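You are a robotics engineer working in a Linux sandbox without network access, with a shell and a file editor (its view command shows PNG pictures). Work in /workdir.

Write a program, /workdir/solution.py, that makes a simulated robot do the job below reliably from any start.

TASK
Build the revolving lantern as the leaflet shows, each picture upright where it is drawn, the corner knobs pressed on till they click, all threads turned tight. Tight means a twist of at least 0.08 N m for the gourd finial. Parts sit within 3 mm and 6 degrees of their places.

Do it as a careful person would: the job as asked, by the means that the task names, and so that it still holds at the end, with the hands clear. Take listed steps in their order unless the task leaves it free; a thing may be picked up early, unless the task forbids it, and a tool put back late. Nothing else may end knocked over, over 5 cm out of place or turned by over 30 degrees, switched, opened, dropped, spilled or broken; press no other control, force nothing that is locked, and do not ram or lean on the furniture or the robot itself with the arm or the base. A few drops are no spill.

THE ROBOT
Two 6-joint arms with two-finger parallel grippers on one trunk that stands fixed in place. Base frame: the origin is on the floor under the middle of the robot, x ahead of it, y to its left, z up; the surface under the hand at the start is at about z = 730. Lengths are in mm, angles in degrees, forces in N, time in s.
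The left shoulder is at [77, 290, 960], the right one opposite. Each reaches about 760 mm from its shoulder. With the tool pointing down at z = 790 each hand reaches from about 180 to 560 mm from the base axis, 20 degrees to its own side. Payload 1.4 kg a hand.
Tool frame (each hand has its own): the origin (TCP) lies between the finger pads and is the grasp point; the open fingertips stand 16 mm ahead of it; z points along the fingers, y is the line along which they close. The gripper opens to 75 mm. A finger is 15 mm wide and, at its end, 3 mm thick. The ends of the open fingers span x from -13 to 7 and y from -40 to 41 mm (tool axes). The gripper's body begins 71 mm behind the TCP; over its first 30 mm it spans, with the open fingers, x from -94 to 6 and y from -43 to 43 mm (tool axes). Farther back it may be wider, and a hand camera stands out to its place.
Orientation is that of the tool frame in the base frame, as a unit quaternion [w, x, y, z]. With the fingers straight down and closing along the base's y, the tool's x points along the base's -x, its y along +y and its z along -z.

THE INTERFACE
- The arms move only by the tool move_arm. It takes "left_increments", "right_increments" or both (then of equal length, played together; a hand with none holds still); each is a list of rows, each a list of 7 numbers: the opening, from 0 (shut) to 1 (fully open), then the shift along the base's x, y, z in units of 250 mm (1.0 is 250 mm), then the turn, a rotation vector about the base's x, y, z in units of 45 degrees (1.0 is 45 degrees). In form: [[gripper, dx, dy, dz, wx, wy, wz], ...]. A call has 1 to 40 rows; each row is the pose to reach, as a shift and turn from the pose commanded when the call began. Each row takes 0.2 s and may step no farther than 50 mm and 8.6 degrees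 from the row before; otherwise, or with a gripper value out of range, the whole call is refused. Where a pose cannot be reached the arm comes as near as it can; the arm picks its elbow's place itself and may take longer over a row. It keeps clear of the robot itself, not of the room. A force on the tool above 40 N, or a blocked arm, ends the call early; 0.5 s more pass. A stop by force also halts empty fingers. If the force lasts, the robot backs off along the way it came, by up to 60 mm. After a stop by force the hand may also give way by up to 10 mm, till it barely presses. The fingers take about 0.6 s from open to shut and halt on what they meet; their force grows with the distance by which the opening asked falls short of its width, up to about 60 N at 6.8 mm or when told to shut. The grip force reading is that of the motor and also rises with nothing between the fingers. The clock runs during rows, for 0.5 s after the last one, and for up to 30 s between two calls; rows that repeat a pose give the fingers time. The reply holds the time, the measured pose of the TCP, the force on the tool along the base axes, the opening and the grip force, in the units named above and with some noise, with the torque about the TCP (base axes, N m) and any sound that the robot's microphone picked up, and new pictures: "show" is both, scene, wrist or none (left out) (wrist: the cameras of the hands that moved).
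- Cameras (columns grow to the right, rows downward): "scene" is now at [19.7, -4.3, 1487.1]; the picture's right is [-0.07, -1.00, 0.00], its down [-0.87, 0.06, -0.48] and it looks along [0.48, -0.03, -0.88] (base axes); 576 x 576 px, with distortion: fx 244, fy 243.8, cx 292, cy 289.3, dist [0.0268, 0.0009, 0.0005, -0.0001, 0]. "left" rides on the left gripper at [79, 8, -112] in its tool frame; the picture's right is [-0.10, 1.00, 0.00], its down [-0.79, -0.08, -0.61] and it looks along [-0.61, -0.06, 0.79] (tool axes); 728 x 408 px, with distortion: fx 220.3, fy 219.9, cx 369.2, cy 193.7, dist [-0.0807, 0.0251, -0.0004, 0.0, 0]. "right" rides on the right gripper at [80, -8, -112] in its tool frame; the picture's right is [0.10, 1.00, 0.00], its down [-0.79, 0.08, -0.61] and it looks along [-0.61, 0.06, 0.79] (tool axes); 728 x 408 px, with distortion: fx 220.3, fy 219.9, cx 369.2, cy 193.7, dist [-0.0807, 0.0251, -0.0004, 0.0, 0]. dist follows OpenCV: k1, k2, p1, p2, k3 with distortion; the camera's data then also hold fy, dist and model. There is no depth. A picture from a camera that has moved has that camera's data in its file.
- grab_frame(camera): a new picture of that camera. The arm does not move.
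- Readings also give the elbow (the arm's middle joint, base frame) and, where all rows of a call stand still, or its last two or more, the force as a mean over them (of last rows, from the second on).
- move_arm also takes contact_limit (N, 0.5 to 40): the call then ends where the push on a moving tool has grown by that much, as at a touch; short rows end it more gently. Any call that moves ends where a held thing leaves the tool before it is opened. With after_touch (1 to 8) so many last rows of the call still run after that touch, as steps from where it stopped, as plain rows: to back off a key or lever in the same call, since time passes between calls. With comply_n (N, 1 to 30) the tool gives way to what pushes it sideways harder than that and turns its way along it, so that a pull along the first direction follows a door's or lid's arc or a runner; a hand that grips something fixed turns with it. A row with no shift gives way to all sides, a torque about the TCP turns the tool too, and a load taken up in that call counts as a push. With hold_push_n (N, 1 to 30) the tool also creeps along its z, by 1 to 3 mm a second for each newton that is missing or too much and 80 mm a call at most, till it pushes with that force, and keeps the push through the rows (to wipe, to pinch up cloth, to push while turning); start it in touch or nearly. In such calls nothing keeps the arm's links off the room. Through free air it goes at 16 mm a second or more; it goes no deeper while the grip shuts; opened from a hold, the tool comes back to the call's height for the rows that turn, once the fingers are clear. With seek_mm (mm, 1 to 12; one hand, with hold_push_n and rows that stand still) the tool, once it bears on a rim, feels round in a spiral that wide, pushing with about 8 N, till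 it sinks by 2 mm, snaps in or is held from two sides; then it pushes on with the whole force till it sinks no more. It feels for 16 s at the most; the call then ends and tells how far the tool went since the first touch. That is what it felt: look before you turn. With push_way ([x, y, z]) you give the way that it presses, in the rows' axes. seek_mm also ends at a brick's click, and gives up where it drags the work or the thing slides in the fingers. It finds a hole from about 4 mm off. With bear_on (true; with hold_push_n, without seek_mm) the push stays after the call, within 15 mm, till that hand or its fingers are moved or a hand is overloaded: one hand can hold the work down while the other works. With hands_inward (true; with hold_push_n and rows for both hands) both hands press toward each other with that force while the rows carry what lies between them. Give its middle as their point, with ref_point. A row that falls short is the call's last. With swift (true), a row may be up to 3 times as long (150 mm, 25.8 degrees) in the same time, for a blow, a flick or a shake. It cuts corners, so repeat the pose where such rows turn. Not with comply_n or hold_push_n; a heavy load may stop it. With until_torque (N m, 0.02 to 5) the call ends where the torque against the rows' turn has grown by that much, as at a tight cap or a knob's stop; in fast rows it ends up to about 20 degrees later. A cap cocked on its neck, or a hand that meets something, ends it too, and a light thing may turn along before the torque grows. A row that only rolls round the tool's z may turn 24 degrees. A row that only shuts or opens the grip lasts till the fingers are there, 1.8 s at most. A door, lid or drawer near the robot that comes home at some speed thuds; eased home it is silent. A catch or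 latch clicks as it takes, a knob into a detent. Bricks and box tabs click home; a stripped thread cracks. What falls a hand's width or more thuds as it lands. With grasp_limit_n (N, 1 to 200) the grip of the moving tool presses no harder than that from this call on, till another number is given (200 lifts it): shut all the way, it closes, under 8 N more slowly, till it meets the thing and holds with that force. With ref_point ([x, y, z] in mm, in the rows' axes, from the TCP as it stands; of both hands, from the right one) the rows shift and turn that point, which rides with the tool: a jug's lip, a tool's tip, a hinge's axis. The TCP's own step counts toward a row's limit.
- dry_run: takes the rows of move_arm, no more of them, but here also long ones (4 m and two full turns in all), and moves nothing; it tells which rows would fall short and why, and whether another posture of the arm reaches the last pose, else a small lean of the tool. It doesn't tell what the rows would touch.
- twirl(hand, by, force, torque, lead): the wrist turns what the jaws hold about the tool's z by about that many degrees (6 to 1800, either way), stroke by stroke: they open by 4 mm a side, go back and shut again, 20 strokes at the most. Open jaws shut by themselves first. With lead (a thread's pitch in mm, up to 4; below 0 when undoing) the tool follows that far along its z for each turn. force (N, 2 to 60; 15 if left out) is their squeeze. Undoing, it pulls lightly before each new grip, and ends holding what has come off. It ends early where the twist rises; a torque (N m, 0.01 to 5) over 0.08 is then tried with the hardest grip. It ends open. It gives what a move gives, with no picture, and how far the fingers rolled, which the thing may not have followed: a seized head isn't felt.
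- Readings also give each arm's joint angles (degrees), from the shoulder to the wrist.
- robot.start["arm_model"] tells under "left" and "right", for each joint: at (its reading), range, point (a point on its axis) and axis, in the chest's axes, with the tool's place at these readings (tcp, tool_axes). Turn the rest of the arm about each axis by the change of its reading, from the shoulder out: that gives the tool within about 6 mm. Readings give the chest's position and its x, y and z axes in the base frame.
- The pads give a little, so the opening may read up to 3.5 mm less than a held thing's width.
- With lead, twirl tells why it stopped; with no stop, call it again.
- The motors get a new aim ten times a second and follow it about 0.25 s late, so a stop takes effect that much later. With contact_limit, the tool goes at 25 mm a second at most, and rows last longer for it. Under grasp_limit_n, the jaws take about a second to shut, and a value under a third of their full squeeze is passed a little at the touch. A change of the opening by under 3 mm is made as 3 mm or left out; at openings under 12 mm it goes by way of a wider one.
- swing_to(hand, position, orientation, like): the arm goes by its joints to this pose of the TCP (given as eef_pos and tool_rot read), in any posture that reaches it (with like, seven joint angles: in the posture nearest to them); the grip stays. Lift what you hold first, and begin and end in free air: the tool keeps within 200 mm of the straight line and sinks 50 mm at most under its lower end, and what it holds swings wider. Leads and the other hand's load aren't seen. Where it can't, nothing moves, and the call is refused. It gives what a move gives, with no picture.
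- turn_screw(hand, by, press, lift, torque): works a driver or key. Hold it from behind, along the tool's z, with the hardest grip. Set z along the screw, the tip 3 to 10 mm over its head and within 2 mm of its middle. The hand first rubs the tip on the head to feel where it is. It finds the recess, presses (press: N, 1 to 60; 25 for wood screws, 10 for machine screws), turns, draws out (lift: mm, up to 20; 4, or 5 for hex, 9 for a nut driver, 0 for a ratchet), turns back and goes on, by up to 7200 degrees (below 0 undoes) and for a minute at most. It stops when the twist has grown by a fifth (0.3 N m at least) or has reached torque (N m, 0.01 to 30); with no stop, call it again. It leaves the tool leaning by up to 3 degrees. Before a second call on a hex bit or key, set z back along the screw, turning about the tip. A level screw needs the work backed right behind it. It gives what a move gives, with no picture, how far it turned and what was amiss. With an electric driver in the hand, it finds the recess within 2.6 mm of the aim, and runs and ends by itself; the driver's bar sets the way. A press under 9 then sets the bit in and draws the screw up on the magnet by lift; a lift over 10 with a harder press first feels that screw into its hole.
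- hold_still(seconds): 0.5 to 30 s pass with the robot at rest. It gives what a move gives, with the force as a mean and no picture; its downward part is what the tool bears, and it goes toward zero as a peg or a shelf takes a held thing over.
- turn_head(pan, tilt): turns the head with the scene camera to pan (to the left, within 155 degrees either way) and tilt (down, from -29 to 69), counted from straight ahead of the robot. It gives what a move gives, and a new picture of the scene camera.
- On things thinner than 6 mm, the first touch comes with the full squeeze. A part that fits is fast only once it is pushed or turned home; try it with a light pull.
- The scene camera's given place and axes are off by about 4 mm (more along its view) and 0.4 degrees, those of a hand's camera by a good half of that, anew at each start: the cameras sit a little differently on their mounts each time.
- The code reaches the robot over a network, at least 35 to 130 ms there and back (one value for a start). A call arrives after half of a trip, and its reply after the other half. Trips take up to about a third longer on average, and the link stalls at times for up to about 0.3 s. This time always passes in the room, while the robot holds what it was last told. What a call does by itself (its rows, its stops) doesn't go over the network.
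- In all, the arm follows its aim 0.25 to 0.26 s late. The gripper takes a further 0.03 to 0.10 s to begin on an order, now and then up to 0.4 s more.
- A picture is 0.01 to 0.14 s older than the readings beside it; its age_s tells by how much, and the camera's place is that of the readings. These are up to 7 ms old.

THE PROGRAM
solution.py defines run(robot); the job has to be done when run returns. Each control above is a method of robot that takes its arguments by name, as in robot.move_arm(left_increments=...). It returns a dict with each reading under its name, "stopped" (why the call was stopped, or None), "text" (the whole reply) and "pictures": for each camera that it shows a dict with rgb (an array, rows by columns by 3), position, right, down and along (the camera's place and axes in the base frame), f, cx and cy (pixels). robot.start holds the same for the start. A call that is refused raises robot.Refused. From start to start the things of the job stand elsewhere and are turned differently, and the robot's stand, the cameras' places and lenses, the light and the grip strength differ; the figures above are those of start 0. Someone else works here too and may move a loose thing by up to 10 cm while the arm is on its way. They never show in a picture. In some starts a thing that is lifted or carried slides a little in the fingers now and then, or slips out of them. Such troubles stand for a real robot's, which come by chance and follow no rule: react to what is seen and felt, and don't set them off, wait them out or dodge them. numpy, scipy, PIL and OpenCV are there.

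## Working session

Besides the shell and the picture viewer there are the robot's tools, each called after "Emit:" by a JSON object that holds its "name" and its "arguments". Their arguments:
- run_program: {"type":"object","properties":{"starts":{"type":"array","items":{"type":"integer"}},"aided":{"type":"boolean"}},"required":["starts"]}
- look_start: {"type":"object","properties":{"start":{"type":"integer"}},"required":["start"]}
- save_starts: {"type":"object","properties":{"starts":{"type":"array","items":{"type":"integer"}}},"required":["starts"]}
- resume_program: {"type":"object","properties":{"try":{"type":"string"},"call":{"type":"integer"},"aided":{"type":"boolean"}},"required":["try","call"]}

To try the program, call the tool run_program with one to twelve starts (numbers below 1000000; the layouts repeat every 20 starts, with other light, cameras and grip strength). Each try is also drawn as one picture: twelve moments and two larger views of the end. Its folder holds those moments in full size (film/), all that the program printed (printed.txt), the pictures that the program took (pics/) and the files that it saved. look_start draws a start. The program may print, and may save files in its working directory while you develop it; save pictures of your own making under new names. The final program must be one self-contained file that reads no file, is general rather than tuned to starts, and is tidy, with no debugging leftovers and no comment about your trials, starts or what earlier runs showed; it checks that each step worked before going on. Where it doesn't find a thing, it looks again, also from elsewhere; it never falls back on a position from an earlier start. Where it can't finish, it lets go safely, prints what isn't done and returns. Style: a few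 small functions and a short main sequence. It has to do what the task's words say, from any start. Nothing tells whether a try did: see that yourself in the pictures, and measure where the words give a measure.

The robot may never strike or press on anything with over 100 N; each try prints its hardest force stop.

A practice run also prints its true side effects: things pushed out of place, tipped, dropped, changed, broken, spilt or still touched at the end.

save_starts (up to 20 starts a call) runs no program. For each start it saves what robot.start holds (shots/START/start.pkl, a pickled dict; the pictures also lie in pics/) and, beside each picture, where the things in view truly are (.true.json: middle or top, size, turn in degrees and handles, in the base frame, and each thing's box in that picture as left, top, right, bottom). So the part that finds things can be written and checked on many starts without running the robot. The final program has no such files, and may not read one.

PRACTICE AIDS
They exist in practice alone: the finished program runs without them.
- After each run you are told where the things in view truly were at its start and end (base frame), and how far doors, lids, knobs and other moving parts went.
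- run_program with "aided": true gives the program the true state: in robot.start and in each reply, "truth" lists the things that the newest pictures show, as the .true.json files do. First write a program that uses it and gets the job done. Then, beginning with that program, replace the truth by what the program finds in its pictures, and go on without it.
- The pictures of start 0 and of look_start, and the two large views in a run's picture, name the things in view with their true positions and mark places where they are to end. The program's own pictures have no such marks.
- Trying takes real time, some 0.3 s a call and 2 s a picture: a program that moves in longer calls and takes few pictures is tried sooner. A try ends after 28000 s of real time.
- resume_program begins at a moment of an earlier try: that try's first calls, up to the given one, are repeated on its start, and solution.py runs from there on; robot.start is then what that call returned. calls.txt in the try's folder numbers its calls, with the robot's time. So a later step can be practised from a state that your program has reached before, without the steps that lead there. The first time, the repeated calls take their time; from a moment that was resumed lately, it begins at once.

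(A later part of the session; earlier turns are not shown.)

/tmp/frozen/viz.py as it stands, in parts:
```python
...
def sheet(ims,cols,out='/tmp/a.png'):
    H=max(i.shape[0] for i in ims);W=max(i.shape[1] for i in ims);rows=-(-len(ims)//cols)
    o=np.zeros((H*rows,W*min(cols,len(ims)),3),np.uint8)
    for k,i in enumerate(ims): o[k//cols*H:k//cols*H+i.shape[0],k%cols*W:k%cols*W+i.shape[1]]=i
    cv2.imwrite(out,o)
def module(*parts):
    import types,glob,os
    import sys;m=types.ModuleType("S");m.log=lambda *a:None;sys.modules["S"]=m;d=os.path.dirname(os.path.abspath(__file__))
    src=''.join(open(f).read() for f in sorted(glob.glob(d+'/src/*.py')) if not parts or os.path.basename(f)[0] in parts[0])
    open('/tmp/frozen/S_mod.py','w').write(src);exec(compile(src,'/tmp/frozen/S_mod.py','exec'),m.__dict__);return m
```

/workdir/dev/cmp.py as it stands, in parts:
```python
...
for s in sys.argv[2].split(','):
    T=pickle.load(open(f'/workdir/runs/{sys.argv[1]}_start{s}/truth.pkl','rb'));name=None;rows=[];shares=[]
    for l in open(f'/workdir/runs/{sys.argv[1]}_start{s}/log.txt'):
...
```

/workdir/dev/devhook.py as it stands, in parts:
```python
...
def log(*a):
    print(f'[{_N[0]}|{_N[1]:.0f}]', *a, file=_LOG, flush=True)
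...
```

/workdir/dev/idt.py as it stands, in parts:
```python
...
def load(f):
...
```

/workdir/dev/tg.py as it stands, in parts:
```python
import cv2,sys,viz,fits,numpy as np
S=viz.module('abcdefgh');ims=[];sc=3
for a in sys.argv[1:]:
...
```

View /tmp/a.png

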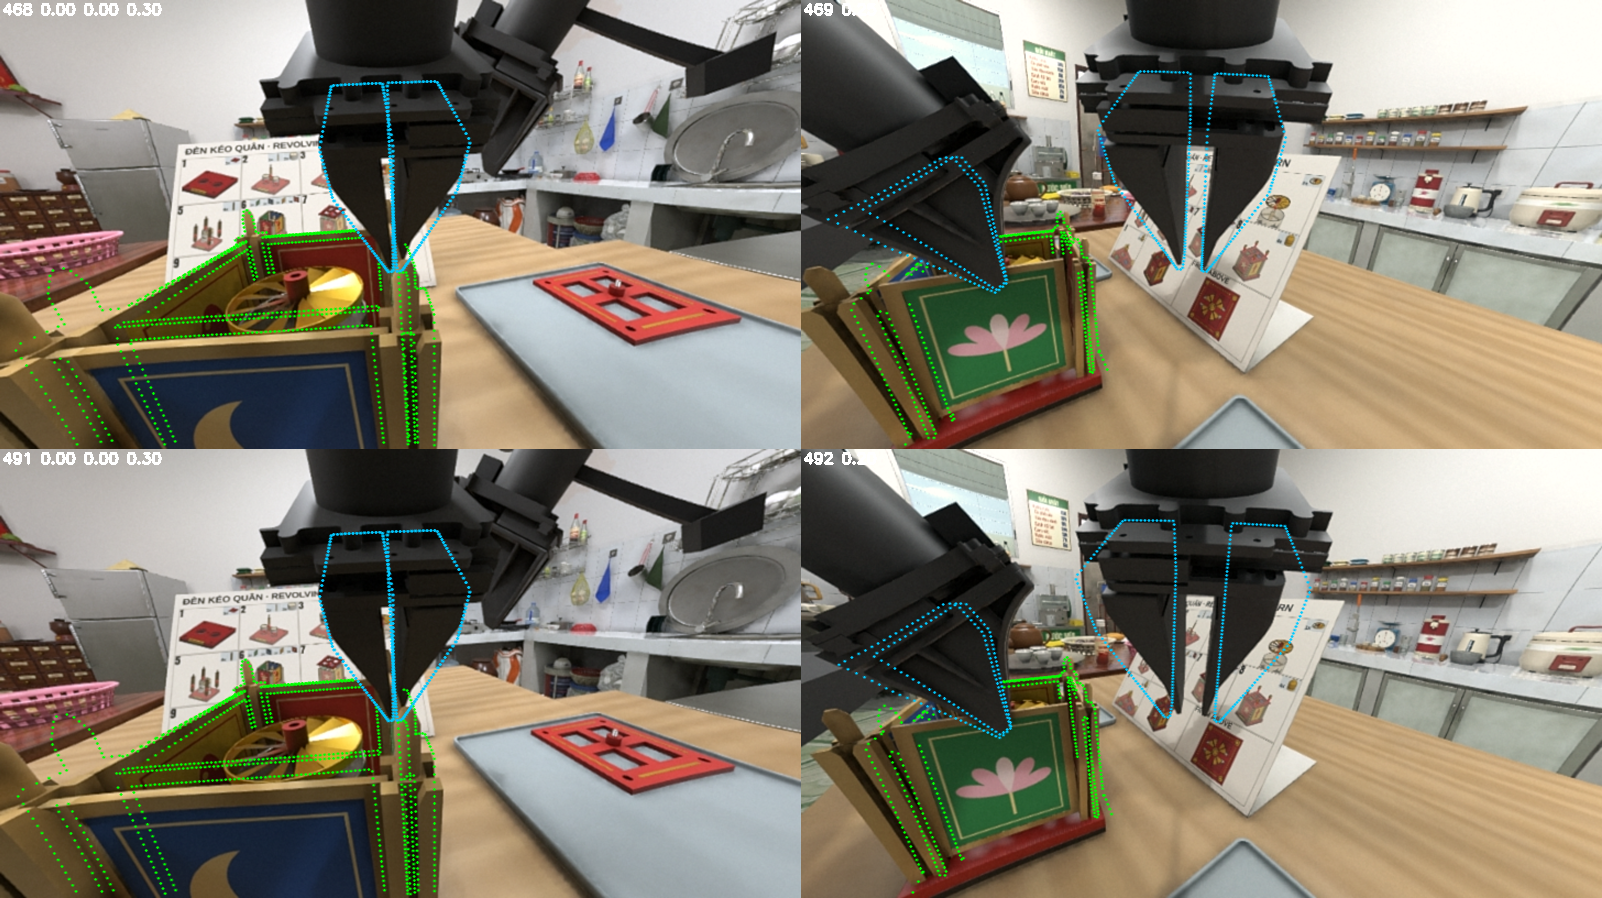

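```bash
cd /workdir/dev; cat > tl.py <<'EOF'
import viz,fits,sys,numpy as np,cv2,re
S=viz.module('abcdefgh');ims=[]
for s in sys.argv[2].split(','):
    run=f'{sys.argv[1]}_start{s}';F=fits.load(S,run);L=open(f'../runs/{run}/log.txt').read()
    c=int(re.findall(r'\[(\d+)\|\d+\] inspect right lotus',L)[-1])
    f=[f for f in F if f['call']==c][0];P=fits.pic(S,f);im=cv2.rotate(P.rgb[:,:,::-1].clip(0,255).astype('u1'),cv2.ROTATE_180)[60:380,60:560]
    im=cv2.resize(im,None,fx=1.05,fy=1.05,interpolation=cv2.INTER_CUBIC);cv2.putText(im,s,(2,14),0,.5,(255,255,255),2);ims.append(im)
viz.sheet(ims,3)
EOF
python3 tl.py 042 80,81,82,83,84,85,86,89,93
```

```text
(no output)
```

View /tmp/a.png

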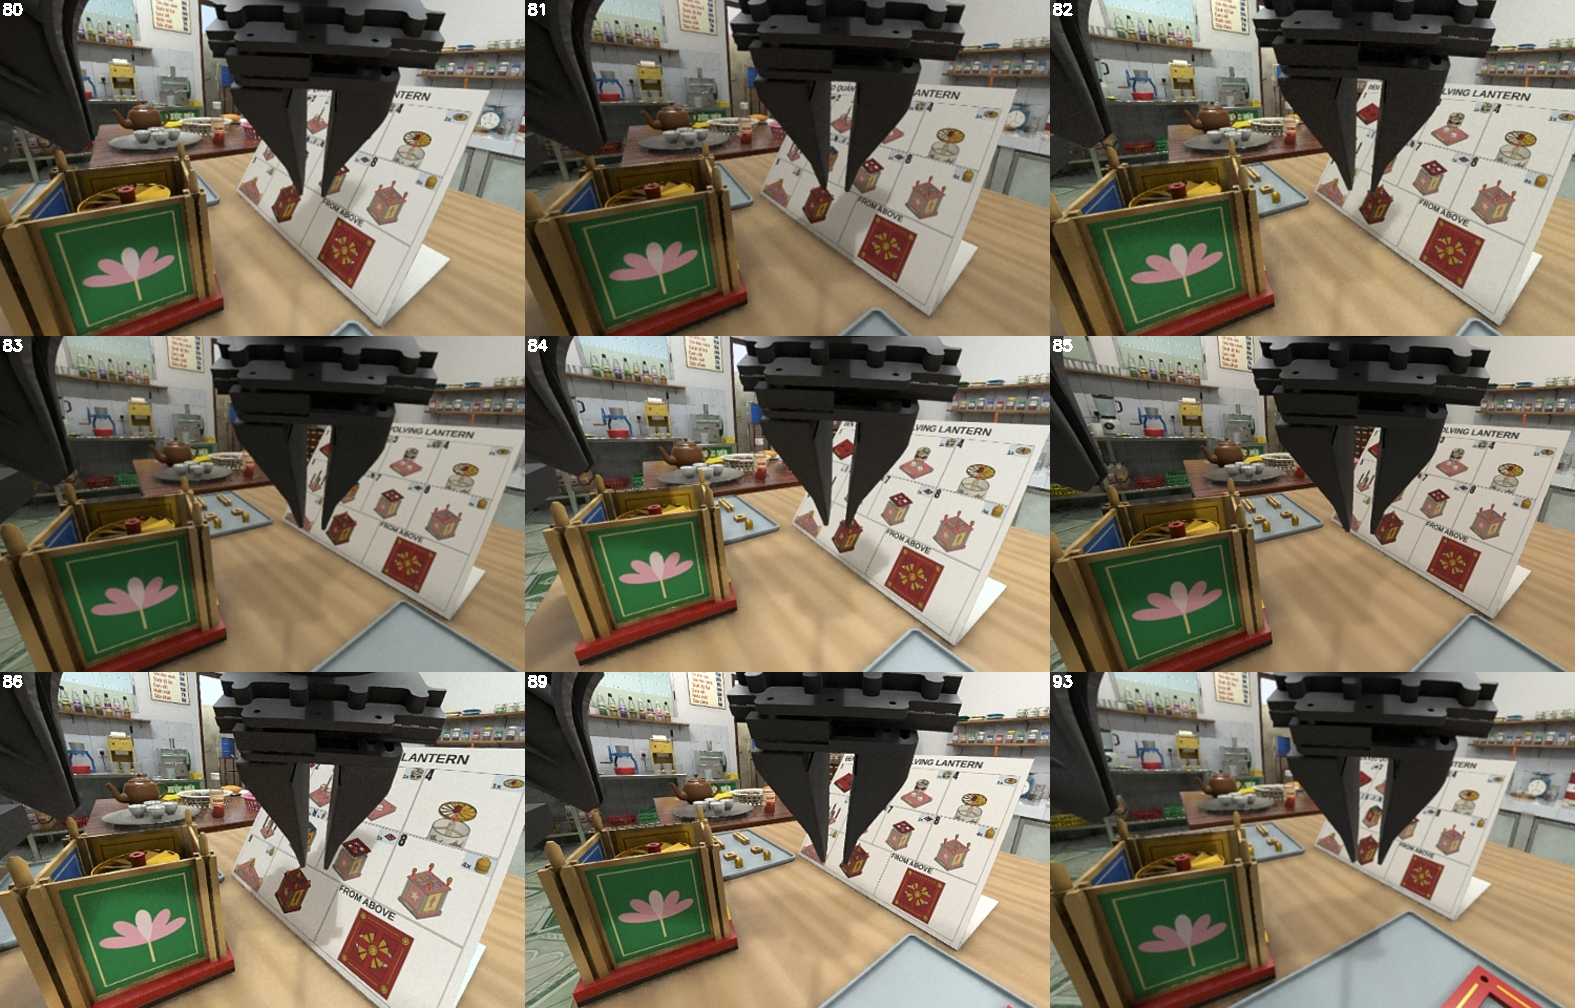

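```bash
cd /workdir/dev; cat cmp.py; python3 cmp.py 042 81,86,91 star hover,END,entered | cut -c1-170 | head -90
```

```text
"""cmp.py run starts kinds: estimated place (log) against the truth at hover / END"""
import sys,pickle,re,numpy as np
np.set_printoptions(precision=1,suppress=True,linewidth=200)
H={'candle':0,'spindle':0,'drum':53,'wheel':0,'post':0,'panel':0,'roof':0}
SE={'candle':[(0,33,-12),(0,-33,-12)],'spindle':[(0,0,-12)],'drum':[(0,0,34)],'wheel':[(0,0,98)],'post':[(x,y,-12) for x in(60,-60) for y in(60,-60)],'panel':[(60,0,0),(-60,0,0),(0,60,0),(0,-60,0)],'roof':[(0,0,126)]}
for s in sys.argv[2].split(','):
    T=pickle.load(open(f'/workdir/runs/{sys.argv[1]}_start{s}/truth.pkl','rb'));name=None;rows=[];shares=[]
    for l in open(f'/workdir/runs/{sys.argv[1]}_start{s}/log.txt'):
        m=re.match(r'\[(\d+)\|\d+\] (.*)',l)
        if not m: continue
        c,t=int(m[1]),m[2]
        if t.startswith('====='): name=t[6:];continue
        if t.startswith('learn'): w=t.split();shares.append(w[1][0]+w[2][1]+w[3][1:4].ljust(3,'0'))
        elif not t.startswith(('hover','END','over','entered')): shares=[] if not t.startswith('STUCK') else shares
        if not name or name.split()[-1] not in sys.argv[3].split(',') or not t.startswith(tuple((sys.argv[4] if len(sys.argv)>4 else 'hover,END').split(','))): continue
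        k=name.split()[-1];est=np.array(re.search(r'\[([^]]*)\]',t)[1].split(),float)
        B=[x for cc,_,tr in T if cc<=c for x in tr if 'base' in x['name']][-1];a=np.radians(B['yaw']-90);R=np.array([[np.cos(a),np.sin(a)],[-np.sin(a),np.cos(a)]])
        X=[(np.r_[R@np.subtract(x['centre'][:2],B['centre'][:2]),x['foot_top_z'][0]-754],x) for cc,_,tr in T if c-1<=cc<=c for x in tr if name in x['name']]
        C=[(p-q,x) for p,x in X for q in SE[k]]
        if C: e,x=min(C,key=lambda e:np.linalg.norm(e[0]-est)+(e[0][2]<1)*3);print(s,c,name[:6],t[:9].split()[0],'est',est,'true',e,'tilt',x['tilt'],'err',est-e,*shares)
        shares=[]
```

```bash
cd /workdir/dev; python3 cmp.py 042 81,86,91 panel hover,END,entered | grep "star" | cut -c1-150 | head -100
```

```text
81 489 star p hover est [ -1.8   0.7 130.7] true [ -1.7   1.1 130. ] tilt 0 err [-0.  -0.4  0.7] ll.70 ll.75 li.70 ri.67 ll.90
81 492 star p END est [ -0.2  -2.4 128.5] true [ -0.5  -0.8 126. ] tilt 1 err [ 0.2 -1.7  2.5] ll.72 ll.70 li.70 ri.62 ll.90
81 495 star p hover est [ -1.1   0.5 131.1] true [ -0.7   1.2 130. ] tilt 0 err [-0.4 -0.8  1.1] ll.70 ll.72 li.71 ri.67 ll.91
81 498 star p END est [  1.3  -2.9 128.6] true [  1.6  -1.5 127. ] tilt 1 err [-0.4 -1.4  1.6] ll.76 ll.69 li.72 ri.62 ll.87
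81 501 star p hover est [  0.    0.6 131. ] true [  0.3   1.4 129. ] tilt 0 err [-0.3 -0.8  2. ] ll.73 ll.77 li.67 ri.68 ll.91
81 504 star p END est [  0.9  -3.7 128.5] true [  1.6  -1.5 126. ] tilt 1 err [-0.7 -2.2  2.5] ll.73 ll.82 li.71 ri.61 ll.89
81 507 star p hover est [ -0.6   1.  131.8] true [  0.3   1.4 130. ] tilt 1 err [-0.9 -0.4  1.8] ll.71 ll.76 li.70 ri.64 ll.92
81 510 star p END est [  1.8  -1.9 128.1] true [  2.5  -0.4 126. ] tilt 1 err [-0.7 -1.5  2.1] ll.72 ll.76 li.69 ri.64 ll.90
81 513 star p hover est [ -0.5  -0.1 131.7] true [  0.4   0.4 130. ] tilt 0 err [-0.9 -0.4  1.7] ll.77 ll.77 li.70 ri.67 ll.91
81 516 star p END est [  0.9  -3.6 128.9] true [  1.6  -1.5 126. ] tilt 1 err [-0.8 -2.1  2.9] ll.79 ll.78 li.75 ri.62 ll.89
81 519 star p hover est [ -0.2  -0.1 132.6] true [  1.4   0.5 131. ] tilt 0 err [-1.6 -0.6  1.6] ll.77 ll.81 li.69 ri.69 ll.88
81 522 star p END est [  3.5  -3.6 128.5] true [  4.6  -1.1 126. ] tilt 1 err [-1.1 -2.5  2.5] ll.79 ll.72 li.68 ri.63 ll.90
81 525 star p hover est [ -0.1  -0.5 133.1] true [  1.4   0.5 131. ] tilt 1 err [-1.5 -1.   2.1] ll.78 ll.69 li.71 ri.69 ll.91
81 528 star p END est [  0.5  -1.8 128.7] true [  1.4   0.5 127. ] tilt 1 err [-0.9 -2.3  1.7] ll.80 ll.80 li.71 ri.63 ll.88
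81 531 star p hover est [  0.2   1.6 132.3] true [  2.1   2.6 130. ] tilt 1 err [-1.9 -1.   2.3] ll.69 ll.72 li.68 ri.64 ll.89
81 534 star p END est [  0.2  -2.9 128.3] true [  0.5  -0.6 126. ] tilt 1 err [-0.3 -2.2  2.3] ll.79 ll.82 li.70 ri.64 ll.88
81 537 star p hover est [  0.3   0.8 131.4] true [  2.3   1.6 129. ] tilt 1 err [-1.9 -0.8  2.4] ll.79 ll.76 li.71 ri.65 ll.89
81 541 star p entered est [  4.4   2.2 110.8] true [  5.   4. 110.] tilt 1 err [-0.6 -1.8  0.8] ll.83 li.78 ri.70 ll.88
81 543 star p END est [  4.5   2.4 110.6] true [  5.   4. 110.] tilt 1 err [-0.5 -1.6  0.6] ll.77 ll.82 li.74 ri.70 ll.88
81 547 star p hover est [ -2.   -1.1 133.4] true [ -0.5  -0.8 132. ] tilt 1 err [-1.5 -0.3  1.4] ll.77 ll.77 li.67 ri.69 ll.92
81 550 star p END est [ -1.3  -2.  128.3] true [ -0.6   0.2 126. ] tilt 1 err [-0.7 -2.2  2.3] ll.75 ll.79 li.67 ri.65 ll.90
81 553 star p hover est [  0.2  -0.2 132.5] true [  1.4   0.5 130. ] tilt 1 err [-1.2 -0.7  2.5] ll.69 ll.84 li.72 ri.66 ll.91
81 557 star p entered est [  0.6  -1.7 115.1] true [  2.5  -0.4 113. ] tilt 1 err [-1.9 -1.3  2.1] ll.72 ll.72 li.60 ri.62 ll.86
81 560 star p END est [-1.4 -1.2  1.8] true [ 0.6 -1.6  1. ] tilt 1 err [-2.   0.4  0.8] ll.00 ll.00 li.67 ri.62 ll.56 ll.60
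86 478 star p hover est [ -2.5   1.1 132.8] true [ -2.7  -0.  133. ] tilt 1 err [ 0.2  1.1 -0.2] ll.73 ll.76 li.72 ri.76 ll.88
86 481 star p END est [ -1.3  -1.8 127.6] true [ -0.5  -1.8 126. ] tilt 0 err [-0.8 -0.   1.6] ll.77 ll.67 li.73 ri.63 ll.86
86 484 star p hover est [ -0.5   0.9 128.8] true [ -0.7   0.2 128. ] tilt 1 err [0.2 0.7 0.8] ll.70 ll.71 li.72 ri.71 ll.89
86 487 star p END est [  0.8  -0.5 127. ] true [ -0.5  -1.8 126. ] tilt 0 err [1.3 1.3 1. ] ll.70 ll.72 li.75 ri.60 ll.81
86 490 star p hover est [  0.9   1.6 133.3] true [ -0.6  -0.8 133. ] tilt 1 err [1.5 2.4 0.3] ll.68 ll.70 li.66 ri.66 ll.89
86 493 star p END est [ -0.9  -2.9 125. ] true [ -2.2  -5.  126. ] tilt 1 err [ 1.2  2.1 -1. ] ll.73 ll.74 li.61 ri.42 ll.87 ll.87
86 496 star p hover est [ -0.6   0.1 130.9] true [ -1.5  -1.9 131. ] tilt 1 err [ 0.9  2.  -0.1] ll.69 ll.78 li.71 ri.71 ll.91
86 499 star p END est [ -0.8  -1.4 127.6] true [ -1.4  -2.9 126. ] tilt 1 err [0.6 1.5 1.6] ll.70 ll.74 li.77 ri.68 ll.83
86 502 star p hover est [ -0.8  -0.9 131.3] true [ -1.4  -2.9 131. ] tilt 0 err [0.5 2.  0.3] ll.70 ll.70 li.72 ri.73 ll.93
86 505 star p END est [ -0.3  -4.8 125.2] true [ -1.1  -5.9 125. ] tilt 1 err [0.7 1.1 0.2] ll.74 ll.71 li.62 ri.43 ll.89 ll.88
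86 508 star p hover est [  0.3  -0.2 130.7] true [ -0.5  -1.8 130. ] tilt 1 err [0.8 1.5 0.7] ll.76 ll.81 li.71 ri.70 ll.92
86 511 star p END est [  2.2  -2.1 127.3] true [  0.7  -3.7 126. ] tilt 1 err [1.5 1.6 1.3] ll.68 ll.68 li.68 ri.68 ll.88
86 514 star p hover est [ -0.7  -0.8 129.6] true [ -1.4  -2.9 129. ] tilt 1 err [0.7 2.1 0.6] ll.76 ll.72 li.72 ri.73 ll.88
86 517 star p END est [  1.1   0.  124.8] true [ -0.6  -0.8 125. ] tilt 1 err [ 1.7  0.8 -0.2] ll.76 ll.75 li.70 ri.72 ll.87
86 521 star p END est [  2.2   0.1 110.5] true [  1.5  -1.6 111. ] tilt 1 err [ 0.7  1.7 -0.5] ll.76 ll.66 li.73 ri.70 ll.90
86 525 star p hover est [ -0.5  -1.6 133.3] true [ -0.3  -3.8 133. ] tilt 0 err [-0.3  2.2  0.3] ll.77 ll.70 li.70 ri.72 ll.91
86 529 star p entered est [  1.   -0.3 112.9] true [  0.5  -1.7 112. ] tilt 1 err [0.5 1.4 0.9] ll.68 ll.68 li.72 ri.72 ll.92
86 532 star p END est [ 0.7 -1.9  0.4] true [ 0.4 -0.7  1. ] tilt 0 err [ 0.3 -1.2 -0.6] ll.00 ll.00 li.68 ri.66 ll.68 ll.65
91 439 star p hover est [ -3.    0.8 130.8] true [ -2.3  -1.  130. ] tilt 1 err [-0.7  1.7  0.8] ll.80 ll.80 li.75 ri.70 ll.90
91 442 star p hover est [ -1.2  -0.2 130.4] true [ -1.3  -0.8 130. ] tilt 0 err [0.1 0.7 0.4] ll.80 li.81 ri.70 ll.88
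91 445 star p END est [ -0.4  -1.7 127.5] true [ -1.2  -1.8 126. ] tilt 0 err [0.8 0.1 1.5] ll.81 li.74 ri.63 ll.88
91 448 star p hover est [ -0.5  -2.9 127.9] true [ -0.   -2.7 126. ] tilt 2 err [-0.5 -0.3  1.9] ll.75 ll.78 li.80 ri.65 ll.89
91 451 star p END est [ -1.   -3.1 126. ] true [  0.1  -3.7 126. ] tilt 1 err [-1.1  0.6 -0. ] ll.65 ll.79 li.65 ri.56 ll.90
91 454 star p hover est [  1.4   1.1 134.2] true [  0.5   0.4 134. ] tilt 0 err [0.9 0.6 0.2] ll.69 ll.78 li.70 ri.69 ll.94
91 457 star p END est [  1.5  -2.9 128. ] true [  1.1  -3.5 126. ] tilt 1 err [0.4 0.6 2. ] ll.70 ll.77 li.76 ri.60 ll.90
91 460 star p hover est [ -2.1   0.3 129.4] true [ -2.3  -1.  129. ] tilt 0 err [0.2 1.3 0.4] ll.69 ll.69 li.79 ri.71 ll.90
91 463 star p hover est [  1.3  -1.9 135.3] true [  0.9  -2.5 135. ] tilt 0 err [0.4 0.7 0.3] ll.65 ll.75 li.72 ri.69 ll.93
91 466 star p hover est [ -0.2   1.4 132.5] true [ -0.5   0.3 132. ] tilt 0 err [0.3 1.1 0.5] ll.74 ll.79 li.76 ri.71 ll.91
91 469 star p END est [  0.9  -1.9 127.9] true [ -0.   -2.7 126. ] tilt 1 err [0.9 0.7 1.9] ll.73 ll.78 li.75 ri.63 ll.90
91 472 star p hover est [  0.2   1.6 133.3] true [ -0.5   0.3 133. ] tilt 0 err [0.6 1.3 0.3] ll.79 ll.76 li.78 ri.70 ll.91
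91 475 star p END est [ -0.5  -5.4 125.6] true [ -0.6  -5.8 125. ] tilt 1 err [0.2 0.4 0.6] ll.77 ll.79 li.66 ri.56 ll.91
91 478 star p hover est [  0.7  -0.9 131.8] true [  0.8  -1.6 131. ] tilt 1 err [-0.1  0.6  0.8] ll.73 ll.69 li.77 ri.69 ll.94
91 481 star p END est [  2.   -3.1 127.6] true [  1.1  -3.5 126. ] tilt 1 err [0.9 0.4 1.6] ll.73 ll.71 li.79 ri.59 ll.89
91 484 star p hover est [ -1.9   1.1 130.5] true [ -2.4   0.  130. ] tilt 0 err [0.5 1.  0.5] ll.75 ll.74 li.76 ri.71 ll.88
91 487 star p hover est [  1.9  -1.9 135.1] true [  0.9  -2.5 135. ] tilt 0 err [0.9 0.6 0.1] ll.75 ll.77 li.78 ri.68 ll.93
91 490 star p hover est [  0.5  -0.6 136. ] true [ -0.3  -0.7 136. ] tilt 0 err [0.8 0.1 0. ] ll.76 ll.72 li.70 ri.69 ll.95
91 493 star p END est [ -2.4  -1.3 128.8] true [ -3.2  -2.1 126. ] tilt 1 err [0.8 0.8 2.8] ll.67 ll.75 li.70 ri.56 ll.87
91 496 star p hover est [ -0.4  -0.3 128.3] true [ -0.2  -1.7 127. ] tilt 0 err [-0.3  1.4  1.3] ll.70 ll.67 li.72 ri.72 ll.92
91 499 star p hover est [  0.3   0.7 132.7] true [ -0.5   0.3 132. ] tilt 0 err [0.8 0.4 0.7] ll.75 ll.73 li.76 ri.71 ll.92
91 502 star p END est [ -1.8  -8.  125.9] true [ -0.5  -6.8 125. ] tilt 1 err [-1.3 -1.2  0.9] ll.70 ll.71 li.66 ri.57 ll.94
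91 505 star p hover est [  1.5  -1.2 133.6] true [  0.8  -1.6 133. ] tilt 0 err [0.7 0.4 0.6] ll.73 ll.78 li.79 ri.70 ll.95
91 508 star p END est [  2.1  -1.6 127.6] true [  0.8  -1.6 126. ] tilt 1 err [ 1.3 -0.1  1.6] ll.70 ll.75 li.79 ri.65 ll.91
91 511 star p hover est [ -1.    0.5 130.8] true [ -1.5   0.1 130. ] tilt 0 err [0.5 0.4 0.8] ll.74 ll.77 li.75 ri.70 ll.90
91 514 star p END est [ -1.3  -0.7 127.9] true [ -1.3  -0.8 126. ] tilt 0 err [-0.   0.2  1.9] ll.68 ll.81 li.77 ri.65 ll.87
91 517 star p hover est [ -1.2   1.1 130.5] true [ -1.5   0.1 130. ] tilt 0 err [0.2 0.9 0.5] ll.75 ll.78 li.73 ri.72 ll.88
91 521 star p END est [  0.9  -1.2 116.5] true [  0.9  -2.5 116. ] tilt 0 err [-0.1  1.3  0.5] ll.73 ll.70 li.75 ri.68 ll.92
91 525 star p entered est [  1.6  -0.8 100.1] true [  1.8  -1.4 100. ] tilt 0 err [-0.2  0.6  0.1] ll.76 ll.78 li.72 ri.65 ll.83
91 528 star p END est [ 0.4 -1.   0.1] true [-0.2 -1.7  0. ] tilt 0 err [0.6 0.7 0.1] ll.00 ll.00 li.64 ri.68 ll.59 ll.58
```

```bash
cd /workdir/dev; cat > tq.py <<'EOF'
import glob,re,numpy as np,sys,collections
np.set_printoptions(precision=1,suppress=True,linewidth=200)
OUT={'moon':(-1,0),'carp':(0,1),'star':(1,0),'lotus':(0,-1)};a=np.radians(-7);R=np.array([[np.cos(a),-np.sin(a)],[np.sin(a),np.cos(a)]])
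D=collections.defaultdict(list)
for f in sum((glob.glob(f'../runs/{r}_start*/log.txt') for r in sys.argv[1:]),[]):
    name=None;hov=None;n=0
    for l in open(f):
        t=l.split('] ',1)[-1]
        if t.startswith('====='): name=t.split()[1];n=0
        if name not in OUT: continue
        V=[np.array(v.split(),float) for v in re.findall(r'\[([-0-9. e]*)\]',t)]
        if t.startswith('hover'): hov=V[0]
        if t.startswith('lower') and V[0][2]==120 and hov is not None:
            o=R@OUT[name];i=np.array([-o[1],o[0]]);p=V[0][:2]+V[1][:2]
            D[name].append((V[1][2]<3.2,V[0][:2]@o,V[0][:2]@i,hov[:2]@o,hov[:2]@i,p@o,p@i,n,V[2][2]));n+=1
for name,d in D.items():
    d=np.array(d);ok=d[:,0]>0;print(name,len(d),'ok',ok.sum(),'first ok',ok[d[:,7]==0].mean().round(2))
    print('  ok  aside',d[ok&(d[:,7]>1),1:3].mean(0),'hover',d[ok,3:5].mean(0),'landed',d[ok,5:7].mean(0),d[ok,5:7].std(0),'retry landed',d[ok&(d[:,7]>0),5:7].mean(0))
    print('  bad aside',d[~ok&(d[:,7]>1),1:3].mean(0),'hover',d[~ok,3:5].mean(0),'landed',d[~ok,5:7].mean(0),d[~ok,5:7].std(0))
    e=d[:,1]+d[:,3]
    print('  by outward aim',[(lo,f'{ok[(e>=lo)&(e<lo+1)].sum()}/{((e>=lo)&(e<lo+1)).sum()}') for lo in range(-3,3)])
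    e=d[:,2]+d[:,4]
    print('  by inplane aim',[(lo,f'{ok[(e>=lo)&(e<lo+1)].sum()}/{((e>=lo)&(e<lo+1)).sum()}') for lo in range(-3,3)])
EOF
python3 tq.py 041 042 2>/dev/null; echo; python3 tq.py 040 2>/dev/null | grep -v "by "
```

```text
moon 28 ok 16 first ok 0.67
  ok  aside [-0.9  0.1] hover [ 0.  -1.1] landed [-0.4 -0.1] [0.6 0.6] retry landed [-0.7  0.1]
  bad aside [0.3 0.2] hover [ 0.3 -0. ] landed [-0.4  3.3] [0.9 1. ]
  by outward aim [(-3, '0/0'), (-2, '3/4'), (-1, '8/11'), (0, '4/10'), (1, '0/1'), (2, '0/0')]
  by inplane aim [(-3, '1/1'), (-2, '4/5'), (-1, '3/9'), (0, '5/8'), (1, '2/4'), (2, '0/0')]
carp 18 ok 16 first ok 0.93
  ok  aside [-0.6 -0.1] hover [0.2 0.1] landed [0.2 0.1] [0.5 0.7] retry landed [-0.2 -0.4]
  bad aside [nan nan] hover [0.6 0.2] landed [ 0.8 -1.4] [0.1 0.2]
  by outward aim [(-3, '0/0'), (-2, '3/3'), (-1, '4/4'), (0, '7/9'), (1, '2/2'), (2, '0/0')]
  by inplane aim [(-3, '0/0'), (-2, '2/2'), (-1, '5/5'), (0, '8/10'), (1, '1/1'), (2, '0/0')]
star 54 ok 15 first ok 0.53
  ok  aside [ 1.  -0.2] hover [-0.3  0.5] landed [ 0.6 -0.2] [0.7 1. ] retry landed [ 1.  -0.6]
  bad aside [-0.1 -0. ] hover [-0.2  0.1] landed [ 0.7 -3. ] [1.3 1.4]
  by outward aim [(-3, '1/4'), (-2, '2/10'), (-1, '5/17'), (0, '2/11'), (1, '4/8'), (2, '1/2')]
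  by inplane aim [(-3, '0/1'), (-2, '1/5'), (-1, '5/17'), (0, '5/19'), (1, '2/9'), (2, '1/2')]
lotus 41 ok 17 first ok 0.4
  ok  aside [ 0.3 -0.2] hover [-0.1 -0. ] landed [-0.1 -0.6] [0.7 0.7] retry landed [ 0.  -0.6]
  bad aside [-0.   0.1] hover [-0.1  0. ] landed [2.  3.6] [1.5 1.8]
  by outward aim [(-3, '1/4'), (-2, '4/7'), (-1, '5/10'), (0, '3/12'), (1, '1/3'), (2, '3/5')]
  by inplane aim [(-3, '0/1'), (-2, '3/7'), (-1, '7/17'), (0, '4/8'), (1, '2/6'), (2, '1/2')]

moon 12 ok 10 first ok 0.9
  ok  aside [-0.2  0.8] hover [-0.4 -0.7] landed [-0.3 -0.2] [0.7 0.7] retry landed [0.1 1. ]
  bad aside [nan nan] hover [ 0.1 -0.7] landed [-0.5  2.3] [0.5 0.1]
carp 21 ok 12 first ok 0.9
  ok  aside [-0.3  0. ] hover [0.4 0. ] landed [0.3 0. ] [0.6 0.5] retry landed [0.6 0.3]
  bad aside [-0.  -0.1] hover [-0.1  0. ] landed [ 0.1 -3.2] [2.1 2. ]
star 26 ok 10 first ok 0.6
  ok  aside [ 1.2 -0.2] hover [-0.6  0.1] landed [ 0.1 -0.1] [0.9 0.9] retry landed [ 0.3 -0.3]
  bad aside [-0.1 -0.1] hover [-0.7 -0.5] landed [ 0.1 -3.8] [0.9 1.7]
lotus 42 ok 23 first ok 0.7
  ok  aside [0.5 0.1] hover [-0.1 -0. ] landed [ 0.4 -0.1] [1.  1.1] retry landed [ 0.4 -0.1]
  bad aside [-0.2  0. ] hover [-0.7  0.1] landed [1.5 3.6] [2.  2.4]
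```

```bash
cd /workdir/dev; cat > tv.py <<'EOF'
import glob,re,numpy as np,sys,collections
N={'candle':2,'post':4,'knob':4};D=collections.defaultdict(list);Q=collections.defaultdict(list)
for f in sum((glob.glob(f'../runs/{r}_start*/log.txt') for r in sys.argv[1:]),[]):
    seen=set();name=None;k=0
    for l in open(f):
        m=re.match(r'\[\d+\|\d+\] identify (.*) \[(.*)\]',l)
        if m and m[1] not in seen:
            seen.add(m[1]);v=np.r_[np.array(m[2].split(),float),np.zeros(6)];n=N.get(m[1],1);D[m[1]].append((v[n-1],v[n]))
        t=l.split('] ',1)[-1]
        if t.startswith('====='): name=t.split()[-1];k=0
        if t.startswith('locate') and name and k<2: Q[name,k].append(float(t.split()[1]));k+=1
        if t.startswith('gripped'): k=9
for k,d in D.items(): d=np.array(d);print(f'{k:12}',len(d),'true min',np.sort(d[:,0])[:3],'false max',np.sort(d[:,1])[-3:],'least margin',np.sort(d[:,0]-d[:,1])[:3].round(2))
for k,q in sorted(Q.items()): print(k,np.sort(q)[:6],np.median(q))
EOF
python3 tv.py 040 041 042
```

```text
roof         28 true min [0.85 0.87 0.9 ] false max [0.31 0.32 0.34] least margin [0.58 0.65 0.66]
moon panel   28 true min [0.34 0.44 0.47] false max [0.29 0.29 0.32] least margin [0.29 0.31 0.34]
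star panel   28 true min [0.96 0.97 0.97] false max [0.5  0.55 0.61] least margin [0.53 0.55 0.57]
lotus panel  28 true min [0.66 0.69 0.7 ] false max [0.34 0.36 0.4 ] least margin [0.43 0.48 0.48]
post         27 true min [0.74 0.75 0.76] false max [0.36 0.37 0.4 ] least margin [0.39 0.47 0.48]
carp panel   26 true min [0.53 0.54 0.54] false max [0.28 0.3  0.31] least margin [0.27 0.27 0.31]
wheel        26 true min [1.4  1.53 1.56] false max [0. 0. 0.] least margin [1.4  1.53 1.56]
drum         25 true min [0.37 0.38 0.42] false max [0. 0. 0.] least margin [0.37 0.38 0.42]
spindle      25 true min [1.29 1.42 1.47] false max [0.95 0.95 0.99] least margin [0.62 0.74 0.76]
candle       25 true min [1.13 1.22 1.26] false max [0.92 0.94 0.96] least margin [0.4  0.45 0.46]
finial       25 true min [0.54 0.9  0.91] false max [0.48 0.49 0.49] least margin [0.1  0.43 0.53]
knob         25 true min [0.57 0.71 0.72] false max [0.22 0.23 0.27] least margin [0.52 0.56 0.57]
('candle', 0) [0.11 0.67 0.67 0.67 0.68 0.68] 0.89
('candle', 1) [0.   0.02 0.07 0.55 0.6  0.65] 0.83
('drum', 0) [0.85 0.87 0.9  0.9  0.91 0.92] 0.94
('drum', 1) [0.13 0.91 0.92 0.92 0.92 0.93] 0.96
('finial', 0) [0.   0.75 0.76 0.76 0.76 0.76] 0.83
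('finial', 1) [0.58 0.62 0.63 0.63 0.64 0.67] 0.76
('knob', 0) [0.76 0.77 0.8  0.8  0.8  0.81] 0.92
('knob', 1) [0.   0.76 0.76 0.76 0.77 0.77] 0.91
('panel', 0) [0.5  0.52 0.52 0.53 0.54 0.54] 0.68
('panel', 1) [0.23 0.25 0.27 0.3  0.32 0.33] 0.57
('post', 0) [0.54 0.6  0.62 0.62 0.64 0.64] 0.73
('post', 1) [0.57 0.67 0.67 0.67 0.67 0.67] 0.75
('roof', 0) [0.3  0.92 0.93 0.93 0.94 0.94] 0.95
('roof', 1) [0.97 0.97 0.97 0.97 0.97 0.97] 0.98
('spindle', 0) [0.73 0.78 0.82 0.85 0.85 0.87] 1.0
('spindle', 1) [0.66 0.73 0.73 0.77 0.8  0.81] 0.88
('wheel', 0) [0.76 0.78 0.81 0.82 0.82 0.83] 0.85
('wheel', 1) [0.66 0.68 0.71 0.75 0.76 0.76] 0.81
```

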